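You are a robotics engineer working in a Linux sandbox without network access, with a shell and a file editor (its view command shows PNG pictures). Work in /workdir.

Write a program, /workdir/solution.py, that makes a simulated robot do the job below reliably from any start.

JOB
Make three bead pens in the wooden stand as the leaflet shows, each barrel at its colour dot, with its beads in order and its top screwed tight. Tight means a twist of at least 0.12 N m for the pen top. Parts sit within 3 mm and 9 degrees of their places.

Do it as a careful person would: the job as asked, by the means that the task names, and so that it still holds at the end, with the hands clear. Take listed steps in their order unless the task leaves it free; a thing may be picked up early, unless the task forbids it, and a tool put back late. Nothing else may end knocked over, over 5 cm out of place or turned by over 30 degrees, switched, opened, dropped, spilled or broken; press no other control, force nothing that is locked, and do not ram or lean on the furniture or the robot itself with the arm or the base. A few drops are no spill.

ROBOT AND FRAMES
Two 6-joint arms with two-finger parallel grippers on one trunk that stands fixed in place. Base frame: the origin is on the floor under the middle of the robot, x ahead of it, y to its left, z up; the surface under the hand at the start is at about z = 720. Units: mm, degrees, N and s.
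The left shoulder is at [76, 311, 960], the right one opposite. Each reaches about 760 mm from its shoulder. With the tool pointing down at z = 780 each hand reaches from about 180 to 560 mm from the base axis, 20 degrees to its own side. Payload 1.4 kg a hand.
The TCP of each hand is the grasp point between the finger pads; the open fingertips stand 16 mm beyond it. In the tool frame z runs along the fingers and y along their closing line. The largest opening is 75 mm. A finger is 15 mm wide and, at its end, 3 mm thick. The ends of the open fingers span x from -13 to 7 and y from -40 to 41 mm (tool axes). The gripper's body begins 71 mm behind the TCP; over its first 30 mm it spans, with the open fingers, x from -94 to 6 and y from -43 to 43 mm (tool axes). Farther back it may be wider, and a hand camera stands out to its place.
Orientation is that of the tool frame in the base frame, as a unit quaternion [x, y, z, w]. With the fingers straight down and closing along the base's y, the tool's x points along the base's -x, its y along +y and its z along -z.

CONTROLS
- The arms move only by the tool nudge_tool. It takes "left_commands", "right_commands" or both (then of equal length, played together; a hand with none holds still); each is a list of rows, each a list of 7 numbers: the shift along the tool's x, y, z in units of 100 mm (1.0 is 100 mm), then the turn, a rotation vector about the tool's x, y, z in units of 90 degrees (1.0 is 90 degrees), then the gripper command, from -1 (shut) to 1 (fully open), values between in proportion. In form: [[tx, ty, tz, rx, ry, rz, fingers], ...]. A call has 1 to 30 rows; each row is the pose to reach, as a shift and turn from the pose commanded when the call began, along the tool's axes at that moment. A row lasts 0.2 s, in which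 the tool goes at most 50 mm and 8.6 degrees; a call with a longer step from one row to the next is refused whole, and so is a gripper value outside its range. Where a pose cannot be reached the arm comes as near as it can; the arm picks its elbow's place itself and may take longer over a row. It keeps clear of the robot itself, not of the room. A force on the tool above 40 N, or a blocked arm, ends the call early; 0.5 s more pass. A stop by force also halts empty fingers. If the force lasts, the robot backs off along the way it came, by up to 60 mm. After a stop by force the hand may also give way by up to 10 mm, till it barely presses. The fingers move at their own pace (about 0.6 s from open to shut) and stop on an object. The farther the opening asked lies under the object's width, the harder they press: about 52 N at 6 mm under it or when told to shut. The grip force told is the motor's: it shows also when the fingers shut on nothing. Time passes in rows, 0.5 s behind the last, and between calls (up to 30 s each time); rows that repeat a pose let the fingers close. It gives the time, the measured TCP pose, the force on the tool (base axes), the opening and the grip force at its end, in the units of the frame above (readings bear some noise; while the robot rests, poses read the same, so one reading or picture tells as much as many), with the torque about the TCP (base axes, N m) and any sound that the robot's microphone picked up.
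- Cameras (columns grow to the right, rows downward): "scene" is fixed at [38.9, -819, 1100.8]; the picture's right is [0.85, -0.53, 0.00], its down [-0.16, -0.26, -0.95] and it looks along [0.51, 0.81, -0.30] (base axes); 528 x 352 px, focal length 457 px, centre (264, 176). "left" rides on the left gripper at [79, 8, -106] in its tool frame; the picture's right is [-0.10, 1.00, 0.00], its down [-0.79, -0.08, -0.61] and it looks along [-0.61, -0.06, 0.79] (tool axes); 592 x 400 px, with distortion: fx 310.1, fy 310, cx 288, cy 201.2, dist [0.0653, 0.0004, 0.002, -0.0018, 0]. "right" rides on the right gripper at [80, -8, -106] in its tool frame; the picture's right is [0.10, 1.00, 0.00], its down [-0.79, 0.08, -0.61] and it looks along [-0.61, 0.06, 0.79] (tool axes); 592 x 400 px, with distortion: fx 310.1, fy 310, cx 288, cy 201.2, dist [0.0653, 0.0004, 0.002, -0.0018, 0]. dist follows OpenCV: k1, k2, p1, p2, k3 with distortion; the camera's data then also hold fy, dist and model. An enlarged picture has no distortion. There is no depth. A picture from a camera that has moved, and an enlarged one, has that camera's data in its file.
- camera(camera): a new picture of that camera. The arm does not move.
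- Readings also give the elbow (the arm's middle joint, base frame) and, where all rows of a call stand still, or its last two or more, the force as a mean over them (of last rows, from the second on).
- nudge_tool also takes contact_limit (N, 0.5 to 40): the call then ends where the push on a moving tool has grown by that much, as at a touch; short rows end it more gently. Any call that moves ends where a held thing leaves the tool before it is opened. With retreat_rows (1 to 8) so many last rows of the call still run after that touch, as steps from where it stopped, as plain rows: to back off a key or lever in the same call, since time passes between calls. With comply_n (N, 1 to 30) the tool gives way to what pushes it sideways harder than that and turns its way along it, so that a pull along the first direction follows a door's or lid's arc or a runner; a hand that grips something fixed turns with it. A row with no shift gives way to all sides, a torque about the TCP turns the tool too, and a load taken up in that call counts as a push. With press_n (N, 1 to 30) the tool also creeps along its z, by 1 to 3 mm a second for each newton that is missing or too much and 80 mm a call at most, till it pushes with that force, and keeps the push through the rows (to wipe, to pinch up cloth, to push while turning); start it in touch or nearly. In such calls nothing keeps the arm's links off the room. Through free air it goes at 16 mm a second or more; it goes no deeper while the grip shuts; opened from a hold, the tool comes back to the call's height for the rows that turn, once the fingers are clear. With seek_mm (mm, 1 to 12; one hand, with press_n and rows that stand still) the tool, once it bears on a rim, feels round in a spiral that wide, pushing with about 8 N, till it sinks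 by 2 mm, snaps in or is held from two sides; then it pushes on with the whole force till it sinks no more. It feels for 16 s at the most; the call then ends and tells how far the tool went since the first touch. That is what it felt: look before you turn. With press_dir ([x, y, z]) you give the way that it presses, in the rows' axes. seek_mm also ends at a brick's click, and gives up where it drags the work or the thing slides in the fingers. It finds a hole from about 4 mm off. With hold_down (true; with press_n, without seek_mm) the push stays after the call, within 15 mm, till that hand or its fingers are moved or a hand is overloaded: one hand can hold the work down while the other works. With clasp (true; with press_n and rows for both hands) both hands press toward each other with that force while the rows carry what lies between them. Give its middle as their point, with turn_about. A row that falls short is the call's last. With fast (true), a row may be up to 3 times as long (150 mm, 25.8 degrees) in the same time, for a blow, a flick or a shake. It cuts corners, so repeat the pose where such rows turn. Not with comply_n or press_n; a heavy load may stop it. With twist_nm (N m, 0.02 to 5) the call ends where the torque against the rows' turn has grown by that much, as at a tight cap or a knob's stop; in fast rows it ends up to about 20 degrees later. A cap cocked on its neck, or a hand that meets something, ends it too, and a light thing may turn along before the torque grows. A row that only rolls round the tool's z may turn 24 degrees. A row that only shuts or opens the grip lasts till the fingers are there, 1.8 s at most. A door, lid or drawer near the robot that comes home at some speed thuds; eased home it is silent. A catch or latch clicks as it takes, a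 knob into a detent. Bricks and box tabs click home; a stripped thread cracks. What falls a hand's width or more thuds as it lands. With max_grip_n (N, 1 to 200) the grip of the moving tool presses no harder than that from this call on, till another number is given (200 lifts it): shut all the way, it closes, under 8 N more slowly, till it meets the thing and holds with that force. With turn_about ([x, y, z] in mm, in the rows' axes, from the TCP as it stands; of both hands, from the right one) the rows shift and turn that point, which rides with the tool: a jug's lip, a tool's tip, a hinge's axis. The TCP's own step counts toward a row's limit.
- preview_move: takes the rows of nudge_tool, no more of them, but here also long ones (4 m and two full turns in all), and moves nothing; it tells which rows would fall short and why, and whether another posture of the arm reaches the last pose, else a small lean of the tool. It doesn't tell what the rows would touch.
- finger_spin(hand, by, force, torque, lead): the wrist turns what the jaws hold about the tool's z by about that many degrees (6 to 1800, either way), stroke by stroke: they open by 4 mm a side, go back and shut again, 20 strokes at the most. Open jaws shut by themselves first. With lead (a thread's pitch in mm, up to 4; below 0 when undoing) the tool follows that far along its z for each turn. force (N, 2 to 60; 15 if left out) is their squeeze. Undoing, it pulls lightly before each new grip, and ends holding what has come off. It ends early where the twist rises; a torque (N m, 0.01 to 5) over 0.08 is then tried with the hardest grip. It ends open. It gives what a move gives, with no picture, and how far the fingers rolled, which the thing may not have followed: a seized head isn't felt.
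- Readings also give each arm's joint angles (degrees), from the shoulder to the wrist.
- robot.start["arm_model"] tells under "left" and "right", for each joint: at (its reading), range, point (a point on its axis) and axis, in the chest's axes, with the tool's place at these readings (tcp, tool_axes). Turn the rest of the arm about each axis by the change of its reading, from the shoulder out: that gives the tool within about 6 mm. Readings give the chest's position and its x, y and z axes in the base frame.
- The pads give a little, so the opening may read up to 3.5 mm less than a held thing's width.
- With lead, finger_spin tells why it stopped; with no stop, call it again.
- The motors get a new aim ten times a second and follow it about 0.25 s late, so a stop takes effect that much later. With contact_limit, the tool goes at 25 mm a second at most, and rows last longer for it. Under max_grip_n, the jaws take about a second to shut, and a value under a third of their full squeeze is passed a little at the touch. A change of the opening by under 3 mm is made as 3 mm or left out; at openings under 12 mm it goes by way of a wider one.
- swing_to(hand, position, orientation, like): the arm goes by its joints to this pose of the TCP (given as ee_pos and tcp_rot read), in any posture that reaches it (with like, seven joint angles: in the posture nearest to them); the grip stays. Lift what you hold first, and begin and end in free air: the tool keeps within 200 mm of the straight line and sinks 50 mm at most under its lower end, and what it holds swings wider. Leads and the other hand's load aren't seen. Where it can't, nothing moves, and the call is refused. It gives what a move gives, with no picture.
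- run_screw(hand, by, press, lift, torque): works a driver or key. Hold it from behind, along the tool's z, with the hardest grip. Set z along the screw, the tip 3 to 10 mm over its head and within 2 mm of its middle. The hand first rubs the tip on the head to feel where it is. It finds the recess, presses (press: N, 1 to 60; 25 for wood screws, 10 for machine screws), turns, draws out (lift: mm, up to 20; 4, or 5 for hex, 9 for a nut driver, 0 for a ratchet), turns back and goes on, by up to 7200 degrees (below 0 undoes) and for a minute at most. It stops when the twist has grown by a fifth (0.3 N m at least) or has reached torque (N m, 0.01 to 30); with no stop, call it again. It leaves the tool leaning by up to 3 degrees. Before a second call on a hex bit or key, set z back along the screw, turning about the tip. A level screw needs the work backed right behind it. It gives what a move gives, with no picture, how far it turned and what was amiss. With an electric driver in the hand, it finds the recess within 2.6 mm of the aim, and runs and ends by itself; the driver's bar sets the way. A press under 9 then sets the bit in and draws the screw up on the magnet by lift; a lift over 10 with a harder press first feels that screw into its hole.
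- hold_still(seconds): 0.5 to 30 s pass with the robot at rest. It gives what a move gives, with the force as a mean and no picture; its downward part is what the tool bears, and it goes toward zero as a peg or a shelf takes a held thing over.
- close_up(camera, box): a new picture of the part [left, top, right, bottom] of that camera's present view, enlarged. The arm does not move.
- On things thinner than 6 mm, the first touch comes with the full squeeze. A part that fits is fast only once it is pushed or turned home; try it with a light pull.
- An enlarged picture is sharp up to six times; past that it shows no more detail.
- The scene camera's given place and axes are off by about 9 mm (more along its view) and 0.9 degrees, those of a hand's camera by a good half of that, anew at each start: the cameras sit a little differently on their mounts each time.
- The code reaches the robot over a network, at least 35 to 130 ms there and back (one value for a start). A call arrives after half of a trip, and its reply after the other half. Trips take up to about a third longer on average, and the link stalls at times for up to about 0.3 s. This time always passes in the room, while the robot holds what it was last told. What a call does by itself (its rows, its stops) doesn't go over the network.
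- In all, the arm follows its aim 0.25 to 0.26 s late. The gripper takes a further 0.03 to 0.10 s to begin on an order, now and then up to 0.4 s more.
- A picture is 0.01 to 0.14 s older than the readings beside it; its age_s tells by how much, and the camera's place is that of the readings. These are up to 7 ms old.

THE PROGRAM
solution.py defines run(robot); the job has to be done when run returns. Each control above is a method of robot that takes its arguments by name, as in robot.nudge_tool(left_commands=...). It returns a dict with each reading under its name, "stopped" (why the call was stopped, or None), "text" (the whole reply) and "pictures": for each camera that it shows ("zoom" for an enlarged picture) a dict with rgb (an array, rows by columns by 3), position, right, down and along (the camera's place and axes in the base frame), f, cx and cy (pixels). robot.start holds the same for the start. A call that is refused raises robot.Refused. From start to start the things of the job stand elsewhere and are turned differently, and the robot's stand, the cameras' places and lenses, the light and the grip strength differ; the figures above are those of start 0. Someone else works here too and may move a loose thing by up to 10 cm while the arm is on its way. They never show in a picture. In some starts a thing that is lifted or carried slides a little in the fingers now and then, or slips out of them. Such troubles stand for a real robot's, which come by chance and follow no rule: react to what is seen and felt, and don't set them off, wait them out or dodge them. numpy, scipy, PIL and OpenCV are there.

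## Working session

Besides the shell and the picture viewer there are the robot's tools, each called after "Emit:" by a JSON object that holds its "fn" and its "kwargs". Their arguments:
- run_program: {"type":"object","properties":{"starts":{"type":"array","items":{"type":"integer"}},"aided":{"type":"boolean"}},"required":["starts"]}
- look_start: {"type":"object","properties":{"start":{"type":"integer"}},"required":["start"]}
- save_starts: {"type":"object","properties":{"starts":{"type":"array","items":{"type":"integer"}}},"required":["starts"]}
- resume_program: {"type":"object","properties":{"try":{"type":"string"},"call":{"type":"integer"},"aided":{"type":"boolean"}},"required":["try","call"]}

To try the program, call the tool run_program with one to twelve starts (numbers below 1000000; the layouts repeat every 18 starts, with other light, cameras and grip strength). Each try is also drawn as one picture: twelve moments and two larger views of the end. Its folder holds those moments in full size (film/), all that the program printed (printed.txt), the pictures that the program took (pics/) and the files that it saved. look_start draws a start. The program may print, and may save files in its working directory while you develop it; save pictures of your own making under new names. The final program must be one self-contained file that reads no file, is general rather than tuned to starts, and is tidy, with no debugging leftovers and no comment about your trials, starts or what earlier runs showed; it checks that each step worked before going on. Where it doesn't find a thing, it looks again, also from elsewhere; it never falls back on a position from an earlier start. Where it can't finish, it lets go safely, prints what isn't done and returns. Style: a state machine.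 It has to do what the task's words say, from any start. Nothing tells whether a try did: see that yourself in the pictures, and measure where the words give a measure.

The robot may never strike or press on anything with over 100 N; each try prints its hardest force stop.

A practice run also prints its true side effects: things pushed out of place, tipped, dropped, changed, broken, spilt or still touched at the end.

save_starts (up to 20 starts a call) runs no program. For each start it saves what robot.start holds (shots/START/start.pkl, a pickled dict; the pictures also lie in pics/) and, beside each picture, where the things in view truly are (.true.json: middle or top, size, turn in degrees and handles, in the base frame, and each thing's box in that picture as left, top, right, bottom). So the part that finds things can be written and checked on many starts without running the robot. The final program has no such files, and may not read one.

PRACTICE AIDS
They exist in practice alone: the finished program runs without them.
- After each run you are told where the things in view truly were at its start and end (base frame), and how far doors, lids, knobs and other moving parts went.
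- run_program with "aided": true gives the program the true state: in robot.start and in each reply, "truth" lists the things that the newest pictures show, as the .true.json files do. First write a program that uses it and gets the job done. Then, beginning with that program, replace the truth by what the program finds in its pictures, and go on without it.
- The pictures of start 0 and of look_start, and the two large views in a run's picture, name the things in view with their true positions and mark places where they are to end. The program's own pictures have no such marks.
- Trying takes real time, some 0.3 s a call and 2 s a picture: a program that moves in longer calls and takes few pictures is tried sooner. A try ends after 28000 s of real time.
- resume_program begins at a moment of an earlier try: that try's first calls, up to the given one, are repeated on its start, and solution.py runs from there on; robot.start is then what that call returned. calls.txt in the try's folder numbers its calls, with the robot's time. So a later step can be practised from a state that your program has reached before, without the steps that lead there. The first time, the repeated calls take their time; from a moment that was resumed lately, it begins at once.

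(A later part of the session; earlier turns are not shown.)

```bash
cd /workdir; cat src/40_calibrate.py src/50_room.py src/55_grips.py
```

```text
# ---------------------------------------------------------------- calibration

@dataclass(eq=False)
class Mark:
    """A point that stands still in the room, at a height known to within leeway."""
    at: np.ndarray
    leeway: float
    z: float = field(init=False)

    def __post_init__(self):
        self.at, self.z = np.array(self.at), self.at[2]


class Calibration:
    """Fits the errors of both arms and the places of marks to all that the cameras saw."""

    def __init__(self, arms):
        self.arms = arms
        self.sightings = []
        self.spans = []

    def add(self, seen, mark=None, noise=0.4):
        """Notes a sighting of a mark or, without one, of a point of the camera's own hand."""
        view = seen.view
        slope = (seen.pixel - view.centre) / view.f
        self.sightings.append((view.arm, view.q, slope, mark, seen.anchor, noise))

    def solve(self, rounds=4):
        marks = list(dict.fromkeys(s[3] for s in self.sightings if s[3] is not None))
        count = len(Arm.USUAL_ERRORS)
        first = count * len(self.arms)
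        prior = np.r_[np.tile(Arm.USUAL_ERRORS, len(self.arms)), np.ravel([(*m.at[:2], m.z) for m in marks])]
        spread = np.r_[np.tile(Arm.ERROR_SPREAD, len(self.arms)), np.ravel([(100, 100, m.leeway) for m in marks])]
        x = np.r_[np.ravel([arm.errors for arm in self.arms]), np.ravel([m.at for m in marks])]
        for _ in range(rounds):
            firmness = 1 / (spread ** 2 + (prior - x) ** 2 / 6)
            normal, pull = np.diag(firmness), (prior - x) * firmness
            self.misses = []
            for k, arm in enumerate(self.arms):
                own = [s for s in self.sightings if s[0] is arm]
                if own:
                    columns = np.array([first + 3 * marks.index(s[3]) if s[3] else -1 for s in own])
                    miss, jac = self.linearise(arm, own, x, slice(k * count, (k + 1) * count), columns)
                    weight = np.repeat(1 / (1 + (miss ** 2).sum(1) / 4), 2)
                    normal += jac.T @ (jac * weight[:, None])
                    pull -= jac.T @ (miss.ravel() * weight)
                    self.misses.append(miss)
            for a, b, length in self.spans:
                i, j = (first + 3 * marks.index(mark) for mark in (a, b))
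                between, row = x[j:j + 3] - x[i:i + 3], np.zeros(len(x))
                row[i:i + 3], row[j:j + 3] = -unit(between), unit(between)
                normal += np.outer(row, row) / 0.1 ** 2
                pull += row * (length - np.linalg.norm(between)) / 0.1 ** 2
            x = x + np.linalg.solve(normal, pull)
        for k, arm in enumerate(self.arms):
            arm.errors = x[k * count:(k + 1) * count]
        for mark, at in zip(marks, x[first:].reshape(-1, 3)):
            mark.at = at

    @staticmethod
    def linearise(arm, sightings, x, errors, columns):
        """The misses of one arm's sightings, in units of their noise, and how they change with x."""
        _, q, slopes, _, anchors, noise = (np.array(column) for column in zip(*sightings))
        fixed = columns >= 0
        spots = x[columns[:, None] + np.arange(3)]

        def misses(values, shift=0.0):
            p, rot = arm.true_pose(q, values)
            at, axes = arm.camera_pose(q, values)
            points = np.where(fixed[:, None], spots + shift, p + np.einsum("nij,nj->ni", rot, anchors))
            local = np.einsum("ni,nij->nj", points - at, axes)
            return (local[:, :2] - slopes * local[:, 2:]) / (noise * np.sqrt(1 + (slopes ** 2).sum(1)))[:, None]

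        miss = misses(x[errors])
        jac = np.zeros(miss.shape + x.shape)
        for k, step in enumerate(np.eye(len(x[errors])) * 1e-3):
            jac[:, :, errors.start + k] = (misses(x[errors] + step) - miss) * 1e3
        for k, step in enumerate(np.eye(3)):
            jac[fixed, :, columns[fixed] + k] = (misses(x[errors], step) - miss)[fixed]
        return miss, jac.reshape(-1, len(x))

# ---------------------------------------------------------------- the room and ways through it

@dataclass(eq=False)
class Part:
    """A loose bead, top or barrel. Its mark lies rise above its middle; axis is None while unknown."""
    kind: str
    mark: Mark
    rise: float = 0.0
    axis: np.ndarray = None
    facing: float = 0.0
    barrel: bool = False

    @property
    def centre(self):
        return self.mark.at - self.rise * UP

    @property
    def shape(self):
        return KINDS[self.kind][0]

    @property
    def upright(self):
        return self.axis is not None and self.axis[2] > 0.98

    @property
    def rest(self):
        """How far its middle is above what it lies on."""
        if self.axis is None:
            return self.shape.height / 2
        return -(self.shape.hull(self.facing) @ frame(self.axis).T)[:, 2].min()

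    def suits(self, yaw):
        """Whether a hand with this heading would close squarely on it."""
        return self.shape is not FACETED or not self.upright or abs(wrap(yaw - self.facing - 30, 60)) < 13


@dataclass(eq=False)
class Pen:
    """A place in the stand and what has been built there."""
    colour: str
    socket: Mark
    seated: bool = False
    layers: int = 0
    turned: float = 0.0
    tight: bool = False

    @property
    def due(self):
        """What it needs next: its barrel, a kind of part, or None for the screwing."""
        return ("barrel", *LEAFLET[self.colour], None)[self.seated + self.layers]

    @property
    def neck(self):
        return self.socket.at * [1, 1, 0] + (SOCKET_FLOOR_Z + BARREL_LENGTH - COLLAR) * UP

    @property
    def tip(self):
        return self.neck + (COLLAR + ROD_LENGTH) * UP

    @property
    def waist(self):
        return self.socket.at * [1, 1, 0] + HOLD_Z * UP

    @property
    def crown(self):
        """The middle of its top."""
        return self.filled(4) + (CAP.height / 2 + 0.5) * UP

    def filled(self, count):
        """The point of the rod up to which its first beads reach."""
        return self.neck + (COLLAR + sum(KINDS[kind][0].height for kind in LEAFLET[self.colour][:count])) * UP

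    def middle(self, layer):
        return self.crown if layer == 4 else (self.filled(layer) + self.filled(layer + 1)) / 2

    def hulls(self, layer):
        """Points that span the part of a layer, and points that span what is under it."""
        barrel = self.neck + np.vstack([circle(BARREL_RADIUS, z) for z in (COLLAR, -14)])
        return [self.middle(k) + KINDS[LEAFLET[self.colour][k]][0].hull() if k >= 0 else barrel
                for k in (layer, layer - 1)]


def finger_points(opening):
    """Points on the skin of both fingers, in the tool's frame."""
    return np.array([(x, side * (opening / 2 + y), z) for z, front, thickness in FINGER
                     for x in np.linspace(FINGERTIP[0], front, 3 + int(-front / 14))
                     for side in (-1, 1) for y in (0, thickness / 2, thickness)])


def hand_balls():
    """Balls (x, y, z, radius) that fill the gripper's body, its motor and its camera."""
    body = [(x, y, -86, 17) for x in (-8, -32, -56, -80) for y in (-28, 0, 28)]
    motor = [(-44, 0, z, 33) for z in (-120, -140, -160)]
    bracket = [(x, 0, -141 + x / 14, 8) for x in (0, 15, 30, 45, 60)]
    camera = [(x, y, z, 8) for x, z in ((86, -114), (94, -124), (75, -122), (83, -133)) for y in (-13, 0, 13)]
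    return np.array(body + motor + bracket + camera, float)


def body(arm, q, opening, load=()):
    """Centres and radii of balls that stand for an arm at joint angles q, with what it carries."""
    p, rot, axes, joints = arm.chain.links(q)
    fingers = finger_points(opening)
    balls = np.vstack([np.c_[fingers, np.zeros(len(fingers))], hand_balls(), *load])
    share = np.linspace(0, 1, 9)[:, None]
    forearm = joints[..., 2:3, :] * (1 - share) + joints[..., 3:4, :] * share
    wrist = joints[..., 4:5, :] + np.array([[-22], [0], [22]]) * axes[..., 4:5, :]
    link = (wrist[..., :1, :] + joints[..., 3:4, :]) / 2
    centres = np.concatenate([p[..., None, :] + balls[:, :3] @ rot.swapaxes(-1, -2), forearm, link, wrist], -2)
    return centres, np.r_[balls[:, 3], np.full(9, 47.0), np.full(4, 40.0)]


def apart(still, moving):
    """The gap between each ball of the moving body and the still one."""
    (their_centres, their_radii), (centres, radii) = still, moving
    return np.min([cKDTree(their_centres[their_radii == r]).query(centres, distance_upper_bound=150)[0] - r
                   for r in np.unique(their_radii)], 0) - radii


def box_distance(points, low, high):
    out = np.maximum(low - points, points - high)
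    return np.linalg.norm(np.maximum(out, 0), axis=-1) + np.minimum(out.max(-1), 0)


class Room:
    """What is known to stand where, and which poses and paths keep clear of it."""

    def __init__(self, arms):
        self.arms = arms
        self.pens, self.parts, self.barrels, self.tried = [], [], [], []
        self.origin, self.axes = np.array([520.0, 0.0, 0.0]), np.eye(3)

    def other(self, arm):
        return self.arms[arm is self.arms[0]]

    def align(self):
        """Takes the board's place from the sockets."""
        at = np.array(sorted((pen.socket.at for pen in self.pens), key=lambda p: p[1]))
        self.origin, self.axes = at.mean(0) * [1, 1, 0], turn(UP, heading(at[-1] - at[0]) - 90)

    def on_board(self, points):
        return self.origin + np.asarray(points, float) @ self.axes.T

    def local(self, points):
        return (points - self.origin) @ self.axes

    def off_mat(self, points):
        """How far points are outside the mat's edge; below zero within."""
        return box_distance(self.local(points)[..., :2], *MAT[:, :2])

    def floor(self, points):
        return np.where(self.off_mat(points) < 0, MAT_Z, TABLE_Z)

    def gaps(self, points, ignore=()):
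        """The distance of points from the nearest thing on the table."""
        posts = [(part.centre, 0, 9.5) for part in self.parts if part not in ignore]
        for barrel in self.barrels:
            if barrel not in ignore:
                posts += [(barrel.mark.at - 75 * UP, 75, 5), (barrel.mark.at, COLLAR + ROD_LENGTH, 2)]
        for pen in self.pens:
            if pen.seated and pen not in ignore:
                posts += [(pen.neck - 50 * UP, 50, 5), (pen.neck + 10 * UP, 54, 9.5 if pen.layers else 2)]
        posts += [(pin, 4, 1.5) for pin in self.on_board(PINS)]
        local = self.local(points)
        gaps = box_distance(points, *PLATE)
        for low, high in FIXTURES:
            gaps = np.minimum(gaps, box_distance(local, low, high))
        for foot, height, radius in posts:
            gaps = np.minimum(gaps, box_distance(points, foot, foot + height * UP) - radius)
        return gaps

    def clearance(self, arm, q, opening, ignore=(), load=(), hands_gap=20.0):
        """How far an arm at q keeps from everything; fingertips count as 6 mm off the mat when on it.

        The robot keeps clear of itself by its readings, so these count for the plate and the other arm.
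        """
        centres, radii = body(arm, q + arm.bend(q), opening, load)
        local = self.local(centres)
        floor = np.minimum(box_distance(local, *MAT), box_distance(local, *TABLE)) + 6 * (radii == 0)
        as_read, other = body(arm, q, opening, load), self.other(arm)
        gaps = np.minimum.reduce([self.gaps(centres, ignore), floor, box_distance(as_read[0], *PLATE) - PLATE_MARGIN])
        if np.isfinite(hands_gap):
            gaps = np.minimum(gaps, apart(body(other, other.q, other.width), as_read) + radii - hands_gap)
        return (gaps - radii).min(-1)

    @staticmethod
    def postures(arm, p, rot):
        """Joint angles for tool poses, and a cost that is endless out of reach and grows near limits."""
        q, miss = arm.joints_for(p, rot)
        limits = arm.chain.limits + np.outer(np.arange(6) == 2, [16, -18])
        room = np.minimum(q - limits[:, 0], limits[:, 1] - q).min(-1)
        return q, np.where((miss < 0.5) & (room > 4), np.maximum(1 - room / 24, 0) ** 2 * 3, np.inf)

    def way_to(self, arm, p, yaw, tilt, load, hands_gap):
        """A joint path to a pose: the lowest that keeps clear, or else the one that keeps clearest."""
        here, axes = arm.pose()
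        ends = [(here, *yaw_and_tilt(axes)), (p, yaw, tilt)]
        best = None
        for height, back in [(0, 0)] + list(itertools.product((810, 870, 930, 980), (0, 50, 110))):
            stops = []
            for at, its_yaw, its_tilt in ends:
                if at[2] < height - 10:
                    top = at * [1, 1, 0] + height * UP - back * unit((at - arm.chain.base) * [1, 1, 0])
                    stops.append((top, its_yaw, its_tilt))
            if height and not stops:
                continue
            path, miss = arm.route(stops + ends[1:])
            if miss.max() > 1 or path[:, 2].max() > 160:
                continue
            whole = np.vstack([arm.q, path])
            gaps = self.clearance(arm, whole, max(arm.width, arm.opening), (), load, hands_gap)
            steps = np.linalg.norm(np.diff(arm.chain.pose(whole)[0], axis=0), axis=1)
            gone = np.r_[0, np.cumsum(steps)]
            need = np.minimum(28, np.minimum(gaps[0] + 0.2 * gone, gaps[-1] + 0.2 * (gone[-1] - gone)) - 4)
            spare = (gaps - need).min()
            if spare >= 0:
                return path
            if gaps[1:-1].min(initial=99) > 4 and (best is None or spare > best[0]):
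                best = spare, path
        if best is None:
            raise Trouble("no clear way for the %s arm" % arm.side)
        return best[1]

    def viewpoints(self, arm, target, yaw, tilt, distance, ignore=(), sway=(40, 20, 70)):
        """Tool poses (position, yaw, tilt) that show the target, those nearest to the wish first."""
        steps = np.array(list(itertools.product(*(np.linspace(-1, 1, n) for n in (9, 7, 5)))))
        yaws, tilts, distances = (steps * sway + [yaw, tilt, distance]).T
        rot = attitude(yaws, tilts)
        eye = target - distances[:, None] * (rot @ arm.mount_axes @ unit(np.array([0, -0.33, 1])))
        p = eye - rot @ arm.mount_at
        q, cost = self.postures(arm, p, rot)
        cost = cost + (steps ** 2) @ [3, 1.5, 1]
        if any(isinstance(thing, Pen) for thing in ignore):
            cost[np.abs(unit((eye - target) * [1, 1, 0]) @ self.axes[:, 0]) < 0.24] += 4
        for k in np.argsort(cost)[:np.isfinite(cost).sum()]:
            sight = target + np.linspace(25, distances[k], 40)[:, None] * unit(eye[k] - target)
            if self.gaps(sight, ignore).min() > 4 and self.clearance(arm, q[k], arm.opening) > 25:
                yield p[k], yaws[k], tilts[k]

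# ---------------------------------------------------------------- choosing how to hold things

# The cost of putting a part down once more on its way.
DETOUR = 25.0


@dataclass
class Grip:
    """A way to take a part: the tool's pose on it, and the tilt and heading at which it is let go."""
    arm: Arm
    p: np.ndarray
    yaw: float
    tilt: float
    cost: float
    last_tilt: float = 0.0
    last_yaw: float = 0.0
    direct: bool = True

    @property
    def rot(self):
        return attitude(self.yaw, self.tilt)


def jaws_for(shape):
    return shape.width + 10


def pinch_points(rise, tilts):
    """For each tilt the point between the pads, rise above their lowest corner, that is safest to aim at."""
    sin, cos = np.sin(np.radians(tilts)), np.cos(np.radians(tilts))
    inset = np.minimum(1.5 + (rise - 1.5 * (sin + cos)) / (2 * np.maximum(sin, 0.01)), 5.2)
    depth = (rise - (inset - TIP_WIDTH * (sin < 0)) * sin) / cos
    return HEEL - np.stack([inset, 0 * inset, depth], -1)


def pinch_poses(room, part, yaws, tilts):
    """Where the TCP goes to pinch a part low down, and how deep in the pads the part then sits."""
    rot, shifts = attitude(yaws, tilts), np.array([0, -3, -6, 3, 6])[:, None]
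    p = part.centre - (rot @ pinch_points(part.rest, tilts)[..., None])[..., 0] + shifts[..., None] * level(yaws)
    tips = p[..., None, :] + finger_points(jaws_for(part.shape))[:58] @ rot.swapaxes(-1, -2)
    p[..., 2] += np.maximum((np.where(room.off_mat(tips) < 2, MAT_Z, TABLE_Z) - tips[..., 2]).max(-1), 0)
    inset, _, depth = np.moveaxis(HEEL - np.einsum("kni,nij->knj", part.centre - p, rot), -1, 0)
    depth = np.minimum.reduce([depth, inset, (TIP_WIDTH - inset + depth) / np.sqrt(2)])
    best = (np.minimum(depth, 4) - 0.2 * np.abs(shifts)).argmax(0), np.arange(len(yaws))
    return p[best], depth[best] + 2.5 * (part.shape is CAP and part.upright)


def grips(room, arm, part, tilts, yaws=None):
    """The ways in which an arm can take a part, with their costs."""
    azimuth = heading(part.centre - arm.chain.base)
    if yaws is None and part.shape is FACETED:
        yaws = (part.facing + 30 + np.add.outer(np.arange(0, 360, 60), [-7, 0, 7])).ravel()
    elif yaws is None:
        yaws = azimuth + np.arange(-110, 111, 10)
    yaws, tilts = (grid.ravel() for grid in np.meshgrid(yaws, tilts))
    p, depth = pinch_poses(room, part, yaws, tilts)
    q, cost = room.postures(arm, np.array([p, p + 45 * UP]), attitude(yaws, tilts))
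    cost = cost.mean(0) + (wrap(yaws - azimuth) / 50) ** 2 + np.where(depth > 1, np.maximum(3.2 - depth, 0) * 4, np.inf)
    for old in room.tried:
        unlike = np.linalg.norm(np.c_[p - old.p, wrap(yaws - old.yaw), 1.5 * (tilts - old.tilt)], axis=1) / 25
        cost += 12 * (old.arm is arm) * np.exp(-unlike ** 2)
    usable = np.flatnonzero(np.isfinite(cost))
    if len(usable) == 0:
        return []
    gaps = room.clearance(arm, q[:, usable], jaws_for(part.shape), [part], hands_gap=-np.inf).min(0)
    return [Grip(arm, p[k], yaws[k], tilts[k], cost[k] + max(6 - gap, 0) ** 2 / 3, tilts[k])
            for k, gap in zip(usable, gaps) if gap > 0]


def stretch(q):
    """A cost for postures in which the arm is too straight to be moved finely."""
    return (np.maximum(STRETCHED - q[..., 2], 0) / 12) ** 2


def threading_yaws(room, arm, pen, tilts):
    """For each tilt the best heading of an arm at a pen's rod, and its cost."""
    swings = np.arange(-40, 41, 10)
    yaws = heading(pen.tip - arm.chain.base) + swings
    rot = attitude(*np.meshgrid(yaws, tilts))
    p = pen.tip + np.array([35, -8])[:, None, None, None] * UP - rot @ [2, 0, 12]
    q, cost = room.postures(arm, p, rot)
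    cost = cost.max(0) + stretch(q[1]) + ((swings + 10 * arm.sign) / 25) ** 2
    return {tilt: (yaws[row.argmin()], row.min()) for tilt, row in zip(tilts, cost)}


def best_grip(room, part, pen):
    """The best way to take an upright part and bring it to a pen with the same hand, or None."""
    tilts, found = np.arange(0, 46, 5), []
    for arm in room.arms:
        at_rod = threading_yaws(room, arm, pen, tilts)
        for grip in grips(room, arm, part, tilts):
            grip.cost += at_rod[grip.tilt][1] + ((grip.tilt - 20) / 20) ** 2
            found.append(grip)
    return min((grip for grip in found if np.isfinite(grip.cost)), key=lambda grip: grip.cost, default=None)


def moving_grip(room, part):
    """The best way to take a part that is to be put down elsewhere and, if it can be, stood up; or None."""
    found, tilts = [], np.arange(-50, 51, 5)
    if part.axis[2] < -0.9:
        ways = [(None, 70.0)]
    elif part.upright:
        ways = [(None, 0.0)]
    else:
        ends = [part.axis] if part.shape is CAP else [part.axis, -part.axis]
        ways = [([heading(sense * end)], sense * np.degrees(np.arccos(end[2]))) for end in ends for sense in (1, -1)]
    for arm, (yaws, slope) in itertools.product(room.arms, ways + [(None, 360.0)] * (not part.upright)):
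        for grip in grips(room, arm, part, tilts, yaws):
            grip.last_tilt, grip.direct = np.clip(grip.tilt + slope, -25, 50), False
            short = abs(grip.tilt + slope - grip.last_tilt) / (24 if part.shape is CAP else 16)
            if short > 1:
                grip.last_tilt, grip.cost = grip.tilt, grip.cost + 40
            else:
                grip.cost += 5 * short ** 2
            grip.cost += DETOUR + ((grip.tilt - 15) / 30) ** 2 + ((grip.last_tilt - 15) / 25) ** 2
            found.append(grip)
    return min(found, key=lambda grip: grip.cost, default=None)


def plan_grip(room, part, pen):
    """How to take a bead or top: straight to a pen if that goes well, or else to move it first; or None."""
    grip = part.upright and best_grip(room, part, pen)
    return grip if grip and grip.cost < DETOUR else moving_grip(room, part)


def free_spot(room, held, pen):
    """A place on the mat and a heading for putting a held part down, from where it can best go on to a pen."""
    arm, found = held.arm, []
    spots = room.on_board([(x, y, MAT_Z) for x in range(-135, 96, 23) for y in range(-180, 391, 30)])
    spots = spots[room.gaps(spots + 7 * UP) > 24]
    swings = np.arange(-90, 91, 15)
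    yaws = heading(spots - arm.chain.base)[:, None] + swings
    rot = attitude(yaws, held.grip.last_tilt)
    p = spots[:, None] + UP - rot @ held.lowest(held.grip.last_tilt)
    q, cost = room.postures(arm, np.array([p, p + 45 * UP]), rot)
    cost = cost.sum(0) + stretch(q[0]) + np.linalg.norm(spots - pen.socket.at, axis=1)[:, None] / 100 + (swings / 60) ** 2
    while np.isfinite(cost).any() and len(found) < 20:
        row, column = at = np.unravel_index(cost.argmin(), cost.shape)
        if room.clearance(arm, q[0][at], 30, hands_gap=-np.inf) > 4.5:
            axis = rot[at] @ held.axis
            stands = axis[2] > 0.85 or (axis[2] < -0.85 and held.part.shape is not CAP)
            grip = plan_grip(room, Part(held.part.kind, Mark(spots[row] + 7 * UP, 1), 0, UP if stands else axis), pen)
            found.append((cost[at] + (grip.cost if grip else 200), spots[row], yaws[at]))
            if grip and grip.cost < 4:
                break
            cost[np.outer(np.linalg.norm(spots - spots[row], axis=1) < 70, np.abs(swings - swings[column]) < 35)] = np.inf
        cost[at] = np.inf
    if not found:
        raise Trouble("no place to put the %s part down" % held.part.kind)
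    dbg('  spots', len(found), min(f[0] for f in found))
    return min(found, key=lambda choice: choice[0])[1:]


def barrel_grip(room, barrel, pen):
    """The best way to take an upright barrel under its neck and bring it to its socket, or None."""
    found, tilts = [], np.arange(35, 61, 5)
    for arm in room.arms:
        ends = []
        for neck, rise in ((barrel.mark.at, 0), (pen.neck, 15)):
            p, swings = neck - (BARREL_GRIP - rise) * UP, np.arange(-40, 41, 10)
            yaws = heading(p - arm.chain.base) + swings
            q, cost = room.postures(arm, np.array([p, p + 45 * UP])[:, None, None], attitude(*np.meshgrid(yaws, tilts)))
            gaps = room.clearance(arm, q[0], 32, [barrel], hands_gap=-np.inf)
            ends.append((yaws, cost.sum(0) + stretch(q[0]) + np.maximum(14 - gaps, 0) + (swings / 25) ** 2))
        for row, tilt in enumerate(tilts):
            cost = sum(cost[row].min() for _, cost in ends) + abs(tilt - 48) / 10
            yaw, last_yaw = (yaws[cost[row].argmin()] for yaws, cost in ends)
            found.append(Grip(arm, barrel.mark.at - BARREL_GRIP * UP, yaw, tilt, cost, tilt, last_yaw))
    return min((grip for grip in found if np.isfinite(grip.cost)), key=lambda grip: grip.cost, default=None)


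@dataclass
class Stance:
    """How one hand holds a barrel still while the other turns the top from one heading to another."""
    holder: Arm
    yaw: float
    turner: Arm
    tilt: float
    first: float
    last: float

    @property
    def point(self):
        return pinch_points(TURN_RISE, self.tilt)


def stances(room, pen):
    """The ways to screw a pen's top, the best first."""
    found = []
    for holder in room.arms:
        turner = room.other(holder)
        yaws = -holder.sign * np.arange(-30, 101, 10.0)
        rot = attitude(yaws, HOLD_TILT)
        q, cost = room.postures(holder, pen.waist - rot @ HOLD_POINT, rot)
        gaps = room.clearance(holder, q, 24, [pen], hands_gap=-np.inf)
        cost = cost + stretch(q) + np.where(gaps > 3, np.maximum(8 - gaps, 0), np.inf)
        sweep, tilts = np.arange(-130, 131, 10.0), np.arange(0, 61, 5.0)
        rot = attitude(*np.meshgrid(sweep, tilts))
        reach = (rot @ pinch_points(TURN_RISE, tilts)[:, None, :, None])[..., 0]
        turning, strain = room.postures(turner, pen.crown - reach, rot)
        strain += stretch(turning) + np.maximum(14 - room.clearance(turner, turning, 22, [pen], hands_gap=-np.inf), 0)
        usable = strain < 12
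        for k in np.flatnonzero(np.isfinite(cost)):
            gaps = np.full(strain.shape, -np.inf)
            gaps[usable] = apart(body(holder, q[k], 10), body(turner, turning[usable], 22)).min(-1)
            costs = strain + (np.maximum(12 - gaps, 0) / 3) ** 2 + cost[k] + tilts[:, None] / 30
            for count in range(4, 11):
                total = np.lib.stride_tricks.sliding_window_view(costs, count, 1).max(-1) - 4 * np.log((count - 1) / 9)
                row, column = np.unravel_index(total.argmin(), total.shape)
                found.append((total[row, column], Stance(holder, yaws[k], turner, tilts[row],
                                                         sweep[column + count - 1], sweep[column])))
    dbg('merit', min(m for m, _ in found))
    return [stance for total, stance in sorted(found, key=lambda pair: pair[0]) if total < 30]
```

```bash
cd /workdir; cat src/60_survey.py src/80_job.py
```

```text
# ---------------------------------------------------------------- looking round

# Where the cameras look: a point of the board's left half, the hand's swing and tilt, and the distance.
STATIONS = ((-155, 330, 0, 0, 280), (10, 320, -15, 15, 260), (0, 90, 15, 20, 270), (-150, 100, 25, 0, 280),
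            (-15, 0, -15, 35, 240))
FAR_STATIONS = ((110, 40, -40, 15, 260), (140, 230, 0, 20, 280), (80, 450, 0, 15, 280), (-110, 520, 10, 0, 280),
                (-170, 230, -30, 0, 230), (-90, 20, -40, 0, 230))


class Scout:
    """Moves the cameras about, and keeps the room and the calibration up with what they show."""

    def __init__(self, robot):
        self.arms = [Arm(robot, side) for side in ("left", "right")]
        self.room = Room(self.arms)
        self.calibration = Calibration(self.arms)
        self.held = None
        self.tips = []
        self.views, self.visited = [], []

    # ---- moving

    def travel(self, arm, p, yaw, tilt, hands_gap=20.0):
        load = self.held.load if self.held and self.held.arm is arm else ()
        for _ in range(2):
            if not arm.in_step:
                arm.resync()
            if arm.follow(self.room.way_to(arm, p, yaw, tilt, load, hands_gap)):
                return
        raise Trouble("the %s arm did not get through" % arm.side)

    def park(self, arm):
        home = np.array([255.0, 410.0 * arm.sign, 960.0])
        if np.linalg.norm(arm.pose()[0] - home) > 25:
            self.travel(arm, home, 20.0 * arm.sign, 5.0)

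    def face(self, arm, target, yaw, tilt, distance, **wishes):
        """Brings an arm's camera to bear on a target; tells whether it could."""
        for pose in itertools.islice(self.room.viewpoints(arm, target, yaw, tilt, distance, **wishes), 3):
            try:
                self.travel(arm, *pose)
                return True
            except Trouble:
                continue
        return False

    def azimuth(self, arm, point):
        return heading(point - arm.chain.base)

    # ---- the first survey

    def measure_fingers(self, arm):
        """Notes where the open fingertips show, until they have been seen well twice."""
        if sum(seen.view.arm is arm for seen in self.tips) < 4:
            view = arm.look(2.4, at=arm.locate(HEEL))
            pair = [fingertip(view, side, arm.width) for side in (-1, 1)]
            if all(pair):
                self.tips += pair

    def find_stand(self):
        """Sets the board's rough place from the first sockets that a wide picture shows."""
        views, found = [], []
        for x, y, tilt in ((290, 200, 8), (350, 150, 20), (240, 150, 0), (380, 300, 20)):
            for arm in self.arms:
                arm.opening = FULL_OPENING
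                at = np.array([x, y * arm.sign, 960.0])
                self.travel(arm, at, -20.0 * arm.sign, tilt)
                views.append(arm.look())
                arm.white = mat_colour([view for view in views if view.arm is arm])
                self.measure_fingers(arm)
                found += sockets(views[-1])
            if len(found) >= 2:
                break
        else:
            raise Trouble("the stand is not to be seen")
        offsets = {colour + " socket": (1 - k) * SOCKET_PITCH for k, colour in enumerate(LEAFLET)}
        self.room.origin = np.median([seen.anchor * [1, 1, 0] - [0, offsets[seen.kind], 0] for seen in found], 0)
        return views

    def sweep(self, arm, stations):
        """Pictures of an arm's half of the board, in postures like those of its work."""
        views = []
        self.park(self.room.other(arm))
        for x, y, swing, tilt, distance in stations:
            target = self.room.on_board([x, y * arm.sign, STAND_TOP_Z + 5])
            if self.face(arm, target, self.azimuth(arm, target) + swing * arm.sign, tilt, distance):
                views += [arm.look()] + [arm.look(2.4, centre=np.array([column, 0])) for column in (172, 412)]
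                self.measure_fingers(arm)
        return views

    def survey(self):
        views = self.find_stand()
        for arm in self.arms:
            views += self.sweep(arm, STATIONS)
            arm.white = mat_colour([view for view in views if view.arm is arm and view.f < 400])
        self.calibrate(views)
        self.list_barrels(views)
        self.views, self.visited = views, [part.centre for part in self.room.parts]
        for kind in KINDS:
            self.follow_leads(kind)

    def calibrate(self, views):
        """Calibrates on the things that are one of a kind, then on all sockets and upright beads."""
        seen = [one for view in views for one in sockets(view) + upright_beads(view)]
        single = [one for one in seen if sum(one.kind in layers for layers in LEAFLET.values()) < 2]
        for chosen, apart, leeway in ((single, np.inf, 2.0), (seen, 7.0, 0.3)):
            self.calibration = Calibration(self.arms)
            for one in self.tips:
                self.calibration.add(one, noise=0.12)
            groups = self.group(chosen, apart)
            marks = [self.mark(group, leeway) for group in groups]
            self.room.pens = []
            for colour in LEAFLET:
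                own = [mark for mark, group in zip(marks, groups) if group[0].kind == colour + " socket"]
                if not own:
                    raise Trouble("the %s dot is not to be seen" % colour)
                self.room.pens.append(Pen(colour, own[0]))
            row = sorted((pen.socket for pen in self.room.pens), key=lambda mark: mark.at[1])
            self.calibration.spans = [(a, b, SOCKET_PITCH) for a, b in zip(row, row[1:])]
            self.calibration.solve(12)
            self.room.align()
            for view in views:
                view.place()
        self.room.parts = []
        for mark, group in zip(marks, groups):
            kind = group[0].kind
            if len(group) > 1 and self.missing(kind) > 0:
                self.room.parts.append(Part(kind, mark, KINDS[kind][0].mouth, UP))

    def resting(self, seen):
        """Where the anchor of something seen is, given that it rests on the mat or on the table."""
        at = seen.view.on_level(seen.pixel, seen.anchor[2])
        if seen.kind in KINDS and self.room.off_mat(at) > 3:
            return seen.view.on_level(seen.pixel, seen.anchor[2] - MAT_Z + TABLE_Z)
        return at

    def group(self, seen, apart):
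        """Sorts sightings into groups that show the same thing, the best seen first."""
        groups = []
        for one in sorted(seen, key=lambda one: -one.score):
            for group in groups:
                if group[0].kind == one.kind and np.linalg.norm(self.resting(group[0]) - self.resting(one)) < apart:
                    group.append(one)
                    break
            else:
                groups.append([one])
        return sorted(groups, key=lambda group: -sum(one.score for one in group))

    def mark(self, group, leeway):
        """A new mark for a group of sightings, which go into the calibration."""
        at = np.median([self.resting(one) for one in group], 0)
        at[2] = self.resting(group[0])[2]
        mark = Mark(at, 4.0 if group[0].kind in KINDS and abs(self.room.off_mat(at) - 3) < 4 else leeway)
        for one in group:
            self.calibration.add(one, mark, 0.3 + 0.3 / one.view.scale(at))
        return mark

    def list_barrels(self, views):
        neck = self.room.on_board(RACK + (BARREL_LENGTH - COLLAR) * UP)
        seen = [one for view in views if view.shows(neck, -60) for one in barrels_near(view, neck)]
        self.room.barrels = []
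        for colour in (pen.colour for pen in self.room.pens if not pen.seated):
            for group in self.group([one for one in seen if one.kind == colour + " barrel"], 7.0)[:1]:
                self.room.barrels.append(Part(colour, self.mark(group, 1.5), axis=UP, barrel=True))
        self.calibration.solve(2)

    def find_barrel(self, colour):
        """The barrel of a colour; the rack is looked at anew if it is not listed."""
        if all(barrel.kind != colour for barrel in self.room.barrels):
            neck = self.room.on_board(RACK + (BARREL_LENGTH - COLLAR) * UP)
            self.list_barrels(self.surroundings(neck, 30))
        for barrel in self.room.barrels:
            if barrel.kind == colour:
                return barrel
        raise Trouble("the %s barrel is not to be found" % colour)

    def find_pens(self):
        """Looks whether the stand has been moved, and if so notes where its sockets are now."""
        views = self.surroundings(self.room.origin + STAND_TOP_Z * UP, 30)
        for pen in self.room.pens:
            if pen.seated:
                anchor, seen = pen.neck, [barrel_near(view, pen.colour, pen.neck, 40) for view in views]
            else:
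                anchor = pen.socket.at
                seen = [one for view in views for one in sockets(view) if one.kind == pen.colour + " socket"]
            planes = [plane for one in seen if one for plane in one.view.planes(one.pixel)]
            if len(planes) > 2:
                shift = (meeting(planes, anchor, (50, 50, 2)) - anchor) * [1, 1, 0]
                dbg('pen moved', pen.colour, shift)
                if np.linalg.norm(shift) > 5:
                    pen.socket = Mark(pen.socket.at + shift, pen.socket.leeway)
        self.room.align()

    # ---- finding beads and tops

    def listed(self, kind):
        return [part for part in self.room.parts if part.kind == kind]

    def missing(self, kind):
        """How many parts of a kind the pens still need beyond those that are listed."""
        return sum(LEAFLET[pen.colour][pen.layers:].count(kind) for pen in self.room.pens) - len(self.listed(kind))

    def nearer_arm(self, point):
        return self.arms[int(point[1] < 0)]

    def follow_leads(self, kind):
        """Studies the likeliest new places that the latest views show, until no part of a kind is missing."""
        if self.missing(kind) <= 0:
            return
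        seen, rest = [], KINDS[kind][0].height / 2
        for view in self.views:
            view.place()
            places = view.on_level(view.project(likely_places(view, kind)), MAT_Z + rest)
            seen += filter(None, (part_near(view, kind, at, 6) for at in places[self.room.gaps(places) > 0]))
        places = [np.median([self.resting(one) for one in group], 0) for group in self.group(seen, 7.0)]
        fresh = (at for at in places if all(np.linalg.norm(at - old) > 10 for old in self.visited))
        for at in itertools.islice(fresh, self.missing(kind) + 3):
            if self.missing(kind) > 0:
                self.study(kind, at)

    def study(self, kind, at):
        """Looks closely at a place and lists the part that lies there, with the way it lies."""
        arm, shape, sightings, looks = self.nearer_arm(at), KINDS[kind][0], [], 0
        self.visited.append(at)
        self.park(self.room.other(arm))
        for swing in (0, 55, -55, 100, -100):
            if looks - len(sightings) == 2 or len(sightings) == 3:
                break
            if not self.face(arm, at, self.azimuth(arm, at) + swing, 5, 200, sway=(30, 45, 60)):
                continue
            view, looks = arm.look(4, at=at), looks + 1
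            for bead in upright_beads(view):
                if bead.score > 0.5 and np.linalg.norm(self.resting(bead) - at) < 14:
                    dbg('study upright', kind, bead.kind, bead.score)
                    return self.enter([bead], KINDS[bead.kind][0].mouth, UP)
            seen = part_near(view, kind, view.on_level(view.project(at), MAT_Z + shape.height / 2), 9)
            dbg('study', kind, at, seen and seen.score)
            if seen:
                sightings.append(seen)
                at = self.resting(seen)
        if sightings:
            axis, score = resting_axis(sightings, shape)
            if score > (0.47 if len(sightings) > 1 else 0.58):
                self.enter(sightings, 0.0, axis)

    def enter(self, sightings, rise, axis):
        """Lists a part in place of any other that was thought to be there."""
        part = Part(sightings[0].kind, self.mark(sightings, 0.7), rise, axis, heading(axis))
        self.calibration.solve(2)
        self.room.parts = [old for old in self.room.parts if np.linalg.norm(old.centre - part.centre) > 9] + [part]

    def surroundings(self, at, tilt=0):
        """Wide pictures of the table round a point."""
        arm, views = self.room.other(self.held.arm) if self.held else self.nearer_arm(at), []
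        self.park(self.room.other(arm))
        for swing in (-25, 25):
            if self.face(arm, at, self.azimuth(arm, at) + swing, tilt, 300):
                views.append(arm.look())
        return views

    def search(self, kind, views):
        self.views, self.visited = views, [part.centre for part in self.room.parts]
        self.follow_leads(kind)

    def look_near(self, kind, last_seen):
        """Looks for a missing part at and round the place where it was last seen."""
        at = last_seen * [1, 1, 0] + (self.room.floor(last_seen) + 7) * UP
        if self.room.gaps(at) > 0:
            self.study(kind, at)
        if self.missing(kind) > 0:
            self.search(kind, self.surroundings(at))

    def look_everywhere(self, kind):
        """Looks ever farther afield until a part of this kind is listed; tells whether it is."""
        for stations, arm in itertools.product((STATIONS, FAR_STATIONS), self.arms):
            self.search(kind, self.sweep(arm, stations))
            if self.listed(kind):
                return True
        return False

    def confirm(self, part, view):
        """Checks in a close view that a part still lies as listed, and refines its place."""
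        beads = [bead for bead in upright_beads(view) if bead.kind == part.kind] if part.rise else []
        seen = min(beads, key=lambda bead: np.linalg.norm(bead.anchor - part.mark.at), default=None)
        if seen is None or np.linalg.norm(self.resting(seen) - part.mark.at) > 10:
            patch = Patch(view, part.centre, (22, 22))
            shift, score, _ = fit_outline(patch, part.centre, part.shape, 7, part.axis)
            gap = colour_gap(body_colour(patch, shift, 0.4 * part.shape.width), KINDS[part.kind][1])
            dbg('confirm by outline', part.kind, score, gap)
            if score < 0.36 or gap > 0.6:
                raise Trouble("the %s part is not where it was" % part.kind)
            at = view.on_level(patch.pixel(shift), part.centre[2]) + part.rise * UP
            seen = Seen(part.kind, view, view.project(at), at, score)
        at = view.on_level(seen.pixel, part.mark.at[2])
        dbg('confirm', part.kind, seen.score, at - part.mark.at)
        if np.linalg.norm(at - part.mark.at) > 4:
            part.mark = Mark(at, part.mark.leeway)
        self.calibration.add(seen, part.mark, 0.2)
        self.calibration.solve(2)
        view.place()
        part.facing = fit_outline(Patch(view, part.centre), part.centre, part.shape, 2.0, part.axis)[2]

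# ---------------------------------------------------------------- the job, as a state machine

MOST_SETBACKS = 10


class Job(Worker):
    """Each state is a method that returns the next state; any trouble leads to the state recover."""

    def __init__(self, robot):
        super().__init__(robot)
        self.faults = (Trouble, robot.Refused)
        self.pen = self.kind = self.part = self.stance = None
        self.last_seen = self.failed = None
        self.tally = Counter()
        self.given_up = []

    def run(self):
        state = self.look_round
        while state:
            try:
                dbg('STATE', state.__name__, self.pen and self.pen.colour, self.kind, max(arm.reply['time_s'] for arm in self.arms))
                HOOK(self, state)
                state = state()
            except self.faults as trouble:
                print("Trouble:", trouble)
                dbg('TROUBLE', trouble)
                self.failed = state.__name__
                self.tally[self.pen, self.kind] += 1
                state = self.recover if self.setbacks < MOST_SETBACKS + 4 else self.finish

    @property
    def setbacks(self):
        """How often the present step has been held up."""
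        return self.tally[self.pen, self.kind]

    def in_turn(self, *choices):
        """The first choice at first, and the next one after each setback."""
        return choices[self.setbacks % len(choices)]

    def look_round(self):
        self.survey()
        return self.choose

    def choose(self):
        """Goes by the leaflet: the barrels, the beads layer by layer, the tops, and then the screwing."""
        pens = [pen for pen in self.room.pens if not pen.tight and pen not in self.given_up]
        if not pens:
            return self.finish
        self.pen = min(pens, key=lambda pen: pen.seated + pen.layers)
        self.kind = self.pen.due
        if self.setbacks >= MOST_SETBACKS:
            return self.give_up
        if self.kind is None:
            return self.screw
        if self.kind == "barrel":
            return self.fetch_barrel
        return self.fetch if self.listed(self.kind) else self.search_table

    def search_table(self):
        """Looks all over the table for a part of the kind that is due."""
        if not self.look_everywhere(self.kind):
            self.tally[self.pen, self.kind] += 3
            raise Trouble("no %s part is to be found" % self.kind)
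        return self.fetch

    def look_again(self):
        """Finds out what has become of a bead or top that is no longer where it was listed."""
        self.room.parts = [part for part in self.room.parts if part is not self.part]
        self.look_near(self.kind, self.last_seen)
        return self.choose

    def fetch_barrel(self):
        self.part = self.find_barrel(self.pen.colour)
        grip = barrel_grip(self.room, self.part, self.pen)
        if not grip:
            raise Trouble("the %s barrel is out of reach" % self.pen.colour)
        self.park(self.room.other(grip.arm))
        self.take_barrel(self.part, grip)
        return self.place

    def fetch(self):
        """Takes the handiest part of the kind that is due; one that lies badly is first moved."""
        plans = [(plan_grip(self.room, part, self.pen), part) for part in self.listed(self.kind)]
        grip, self.part = min(plans, key=lambda plan: plan[0].cost if plan[0] else np.inf)
        self.last_seen = self.part.centre
        for again in (False, True):
            if grip is None:
                raise Trouble("the %s part is out of reach" % self.kind)
            dbg('grip', self.kind, grip.direct, grip.arm.side, self.part.centre, grip.yaw, grip.tilt, grip.last_tilt, grip.cost)
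            self.room.tried.append(grip)
            self.park(self.room.other(grip.arm))
            self.confirm(self.part, self.reach_for(self.part, grip))
            if again or self.part.suits(grip.yaw):
                break
            self.room.tried.pop()
            grip = plan_grip(self.room, self.part, self.pen)
        self.take(self.part, grip)
        return self.place if grip.direct else self.move

    def move(self):
        """Puts the held part down where it can be taken better."""
        self.last_seen = self.set_down(self.pen)
        self.tally[self.pen, self.kind] += 1
        return self.look_again

    def place(self):
        self.last_seen = self.pen.socket.at
        self.held.tries += 1
        if self.kind == "barrel":
            self.seat(self.pen, self.in_turn(105, 75, 125, 55))
        else:
            self.thread(self.pen, self.in_turn(58, 58, 70, 48))
        return self.check

    def check(self):
        """Looks whether the part has come to its place."""
        pen = self.pen
        if not self.has_layer(pen, pen.layers if pen.seated else -1, self.watcher):
            raise Trouble("the %s part is not on the %s pen" % (self.kind, pen.colour))
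        pen.layers += pen.seated
        pen.seated = True
        return self.choose

    def screw(self):
        choices = stances(self.room, self.pen)
        if not choices:
            raise Trouble("the hands cannot both reach the %s pen" % self.pen.colour)
        stance = choices[min(self.setbacks // 2 * 3, len(choices) - 1)]
        dbg('stance', stance.holder.side, stance.yaw, stance.tilt, stance.first, stance.last)
        self.park(stance.turner)
        self.stance = stance
        self.hold_barrel(self.pen, stance, self.in_turn(2.0, 5.0, 0.0))
        self.tighten(self.pen, stance)
        return self.leave

    def leave(self):
        stance, self.stance = self.stance, None
        self.leave_pen(stance)
        if self.pen.tight and not self.has_layer(self.pen, 4):
            self.pen.tight = False
            raise Trouble("the %s pen does not stand complete" % self.pen.colour)
        return self.choose if self.pen.tight else self.inspect

    def recover(self):
        """Takes the hands away from the work, and decides how to go on."""
        if self.pen is None:
            return self.look_round
        if self.stance:
            return self.leave
        if self.held:
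            self.held.arm.shift(25 * UP, pace=5)
            if self.held.lost:
                self.last_seen, self.held = self.held.arm.pose()[0], None
        if self.failed in ("check", "leave") or (self.failed == "place" and self.setbacks > 1):
            return self.inspect
        return self.resume

    def inspect(self):
        """Looks whether the stand has been moved, or the pen has lost its last part."""
        self.find_pens()
        if self.pen.layers and not self.has_layer(self.pen, self.pen.layers - 1):
            self.pen.layers -= 1
            self.pen.tight, self.pen.turned = False, 0.0
        return self.resume

    def resume(self):
        """Tries the step again, with a new grip if the old one is in doubt."""
        held = self.held
        if not held:
            return self.look_again if self.kind in KINDS and self.failed != "search_table" else self.choose
        if self.setbacks >= MOST_SETBACKS:
            return self.give_up
        sound = held.grip.direct and held.tries < 2 and not held.shifted and self.kind == self.pen.due
        return self.place if held.part.barrel or sound else self.move

    def give_up(self):
        """Leaves a pen unfinished, with nothing in the hands, and goes on with the others."""
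        if self.held and self.held.part.barrel:
            self.put_back()
        elif self.held:
            self.set_down(self.pen)
        self.given_up.append(self.pen)
        return self.choose

    def finish(self):
        for arm in self.arms:
            try:
                self.park(arm)
            except self.faults:
                print("The %s hand could not be taken home." % arm.side)
        done = [pen.colour for pen in self.room.pens if pen.tight]
        for colour in LEAFLET:
            if colour not in done:
                print("Not done: the %s pen." % colour)


def run(robot):
    Job(robot).run()
```

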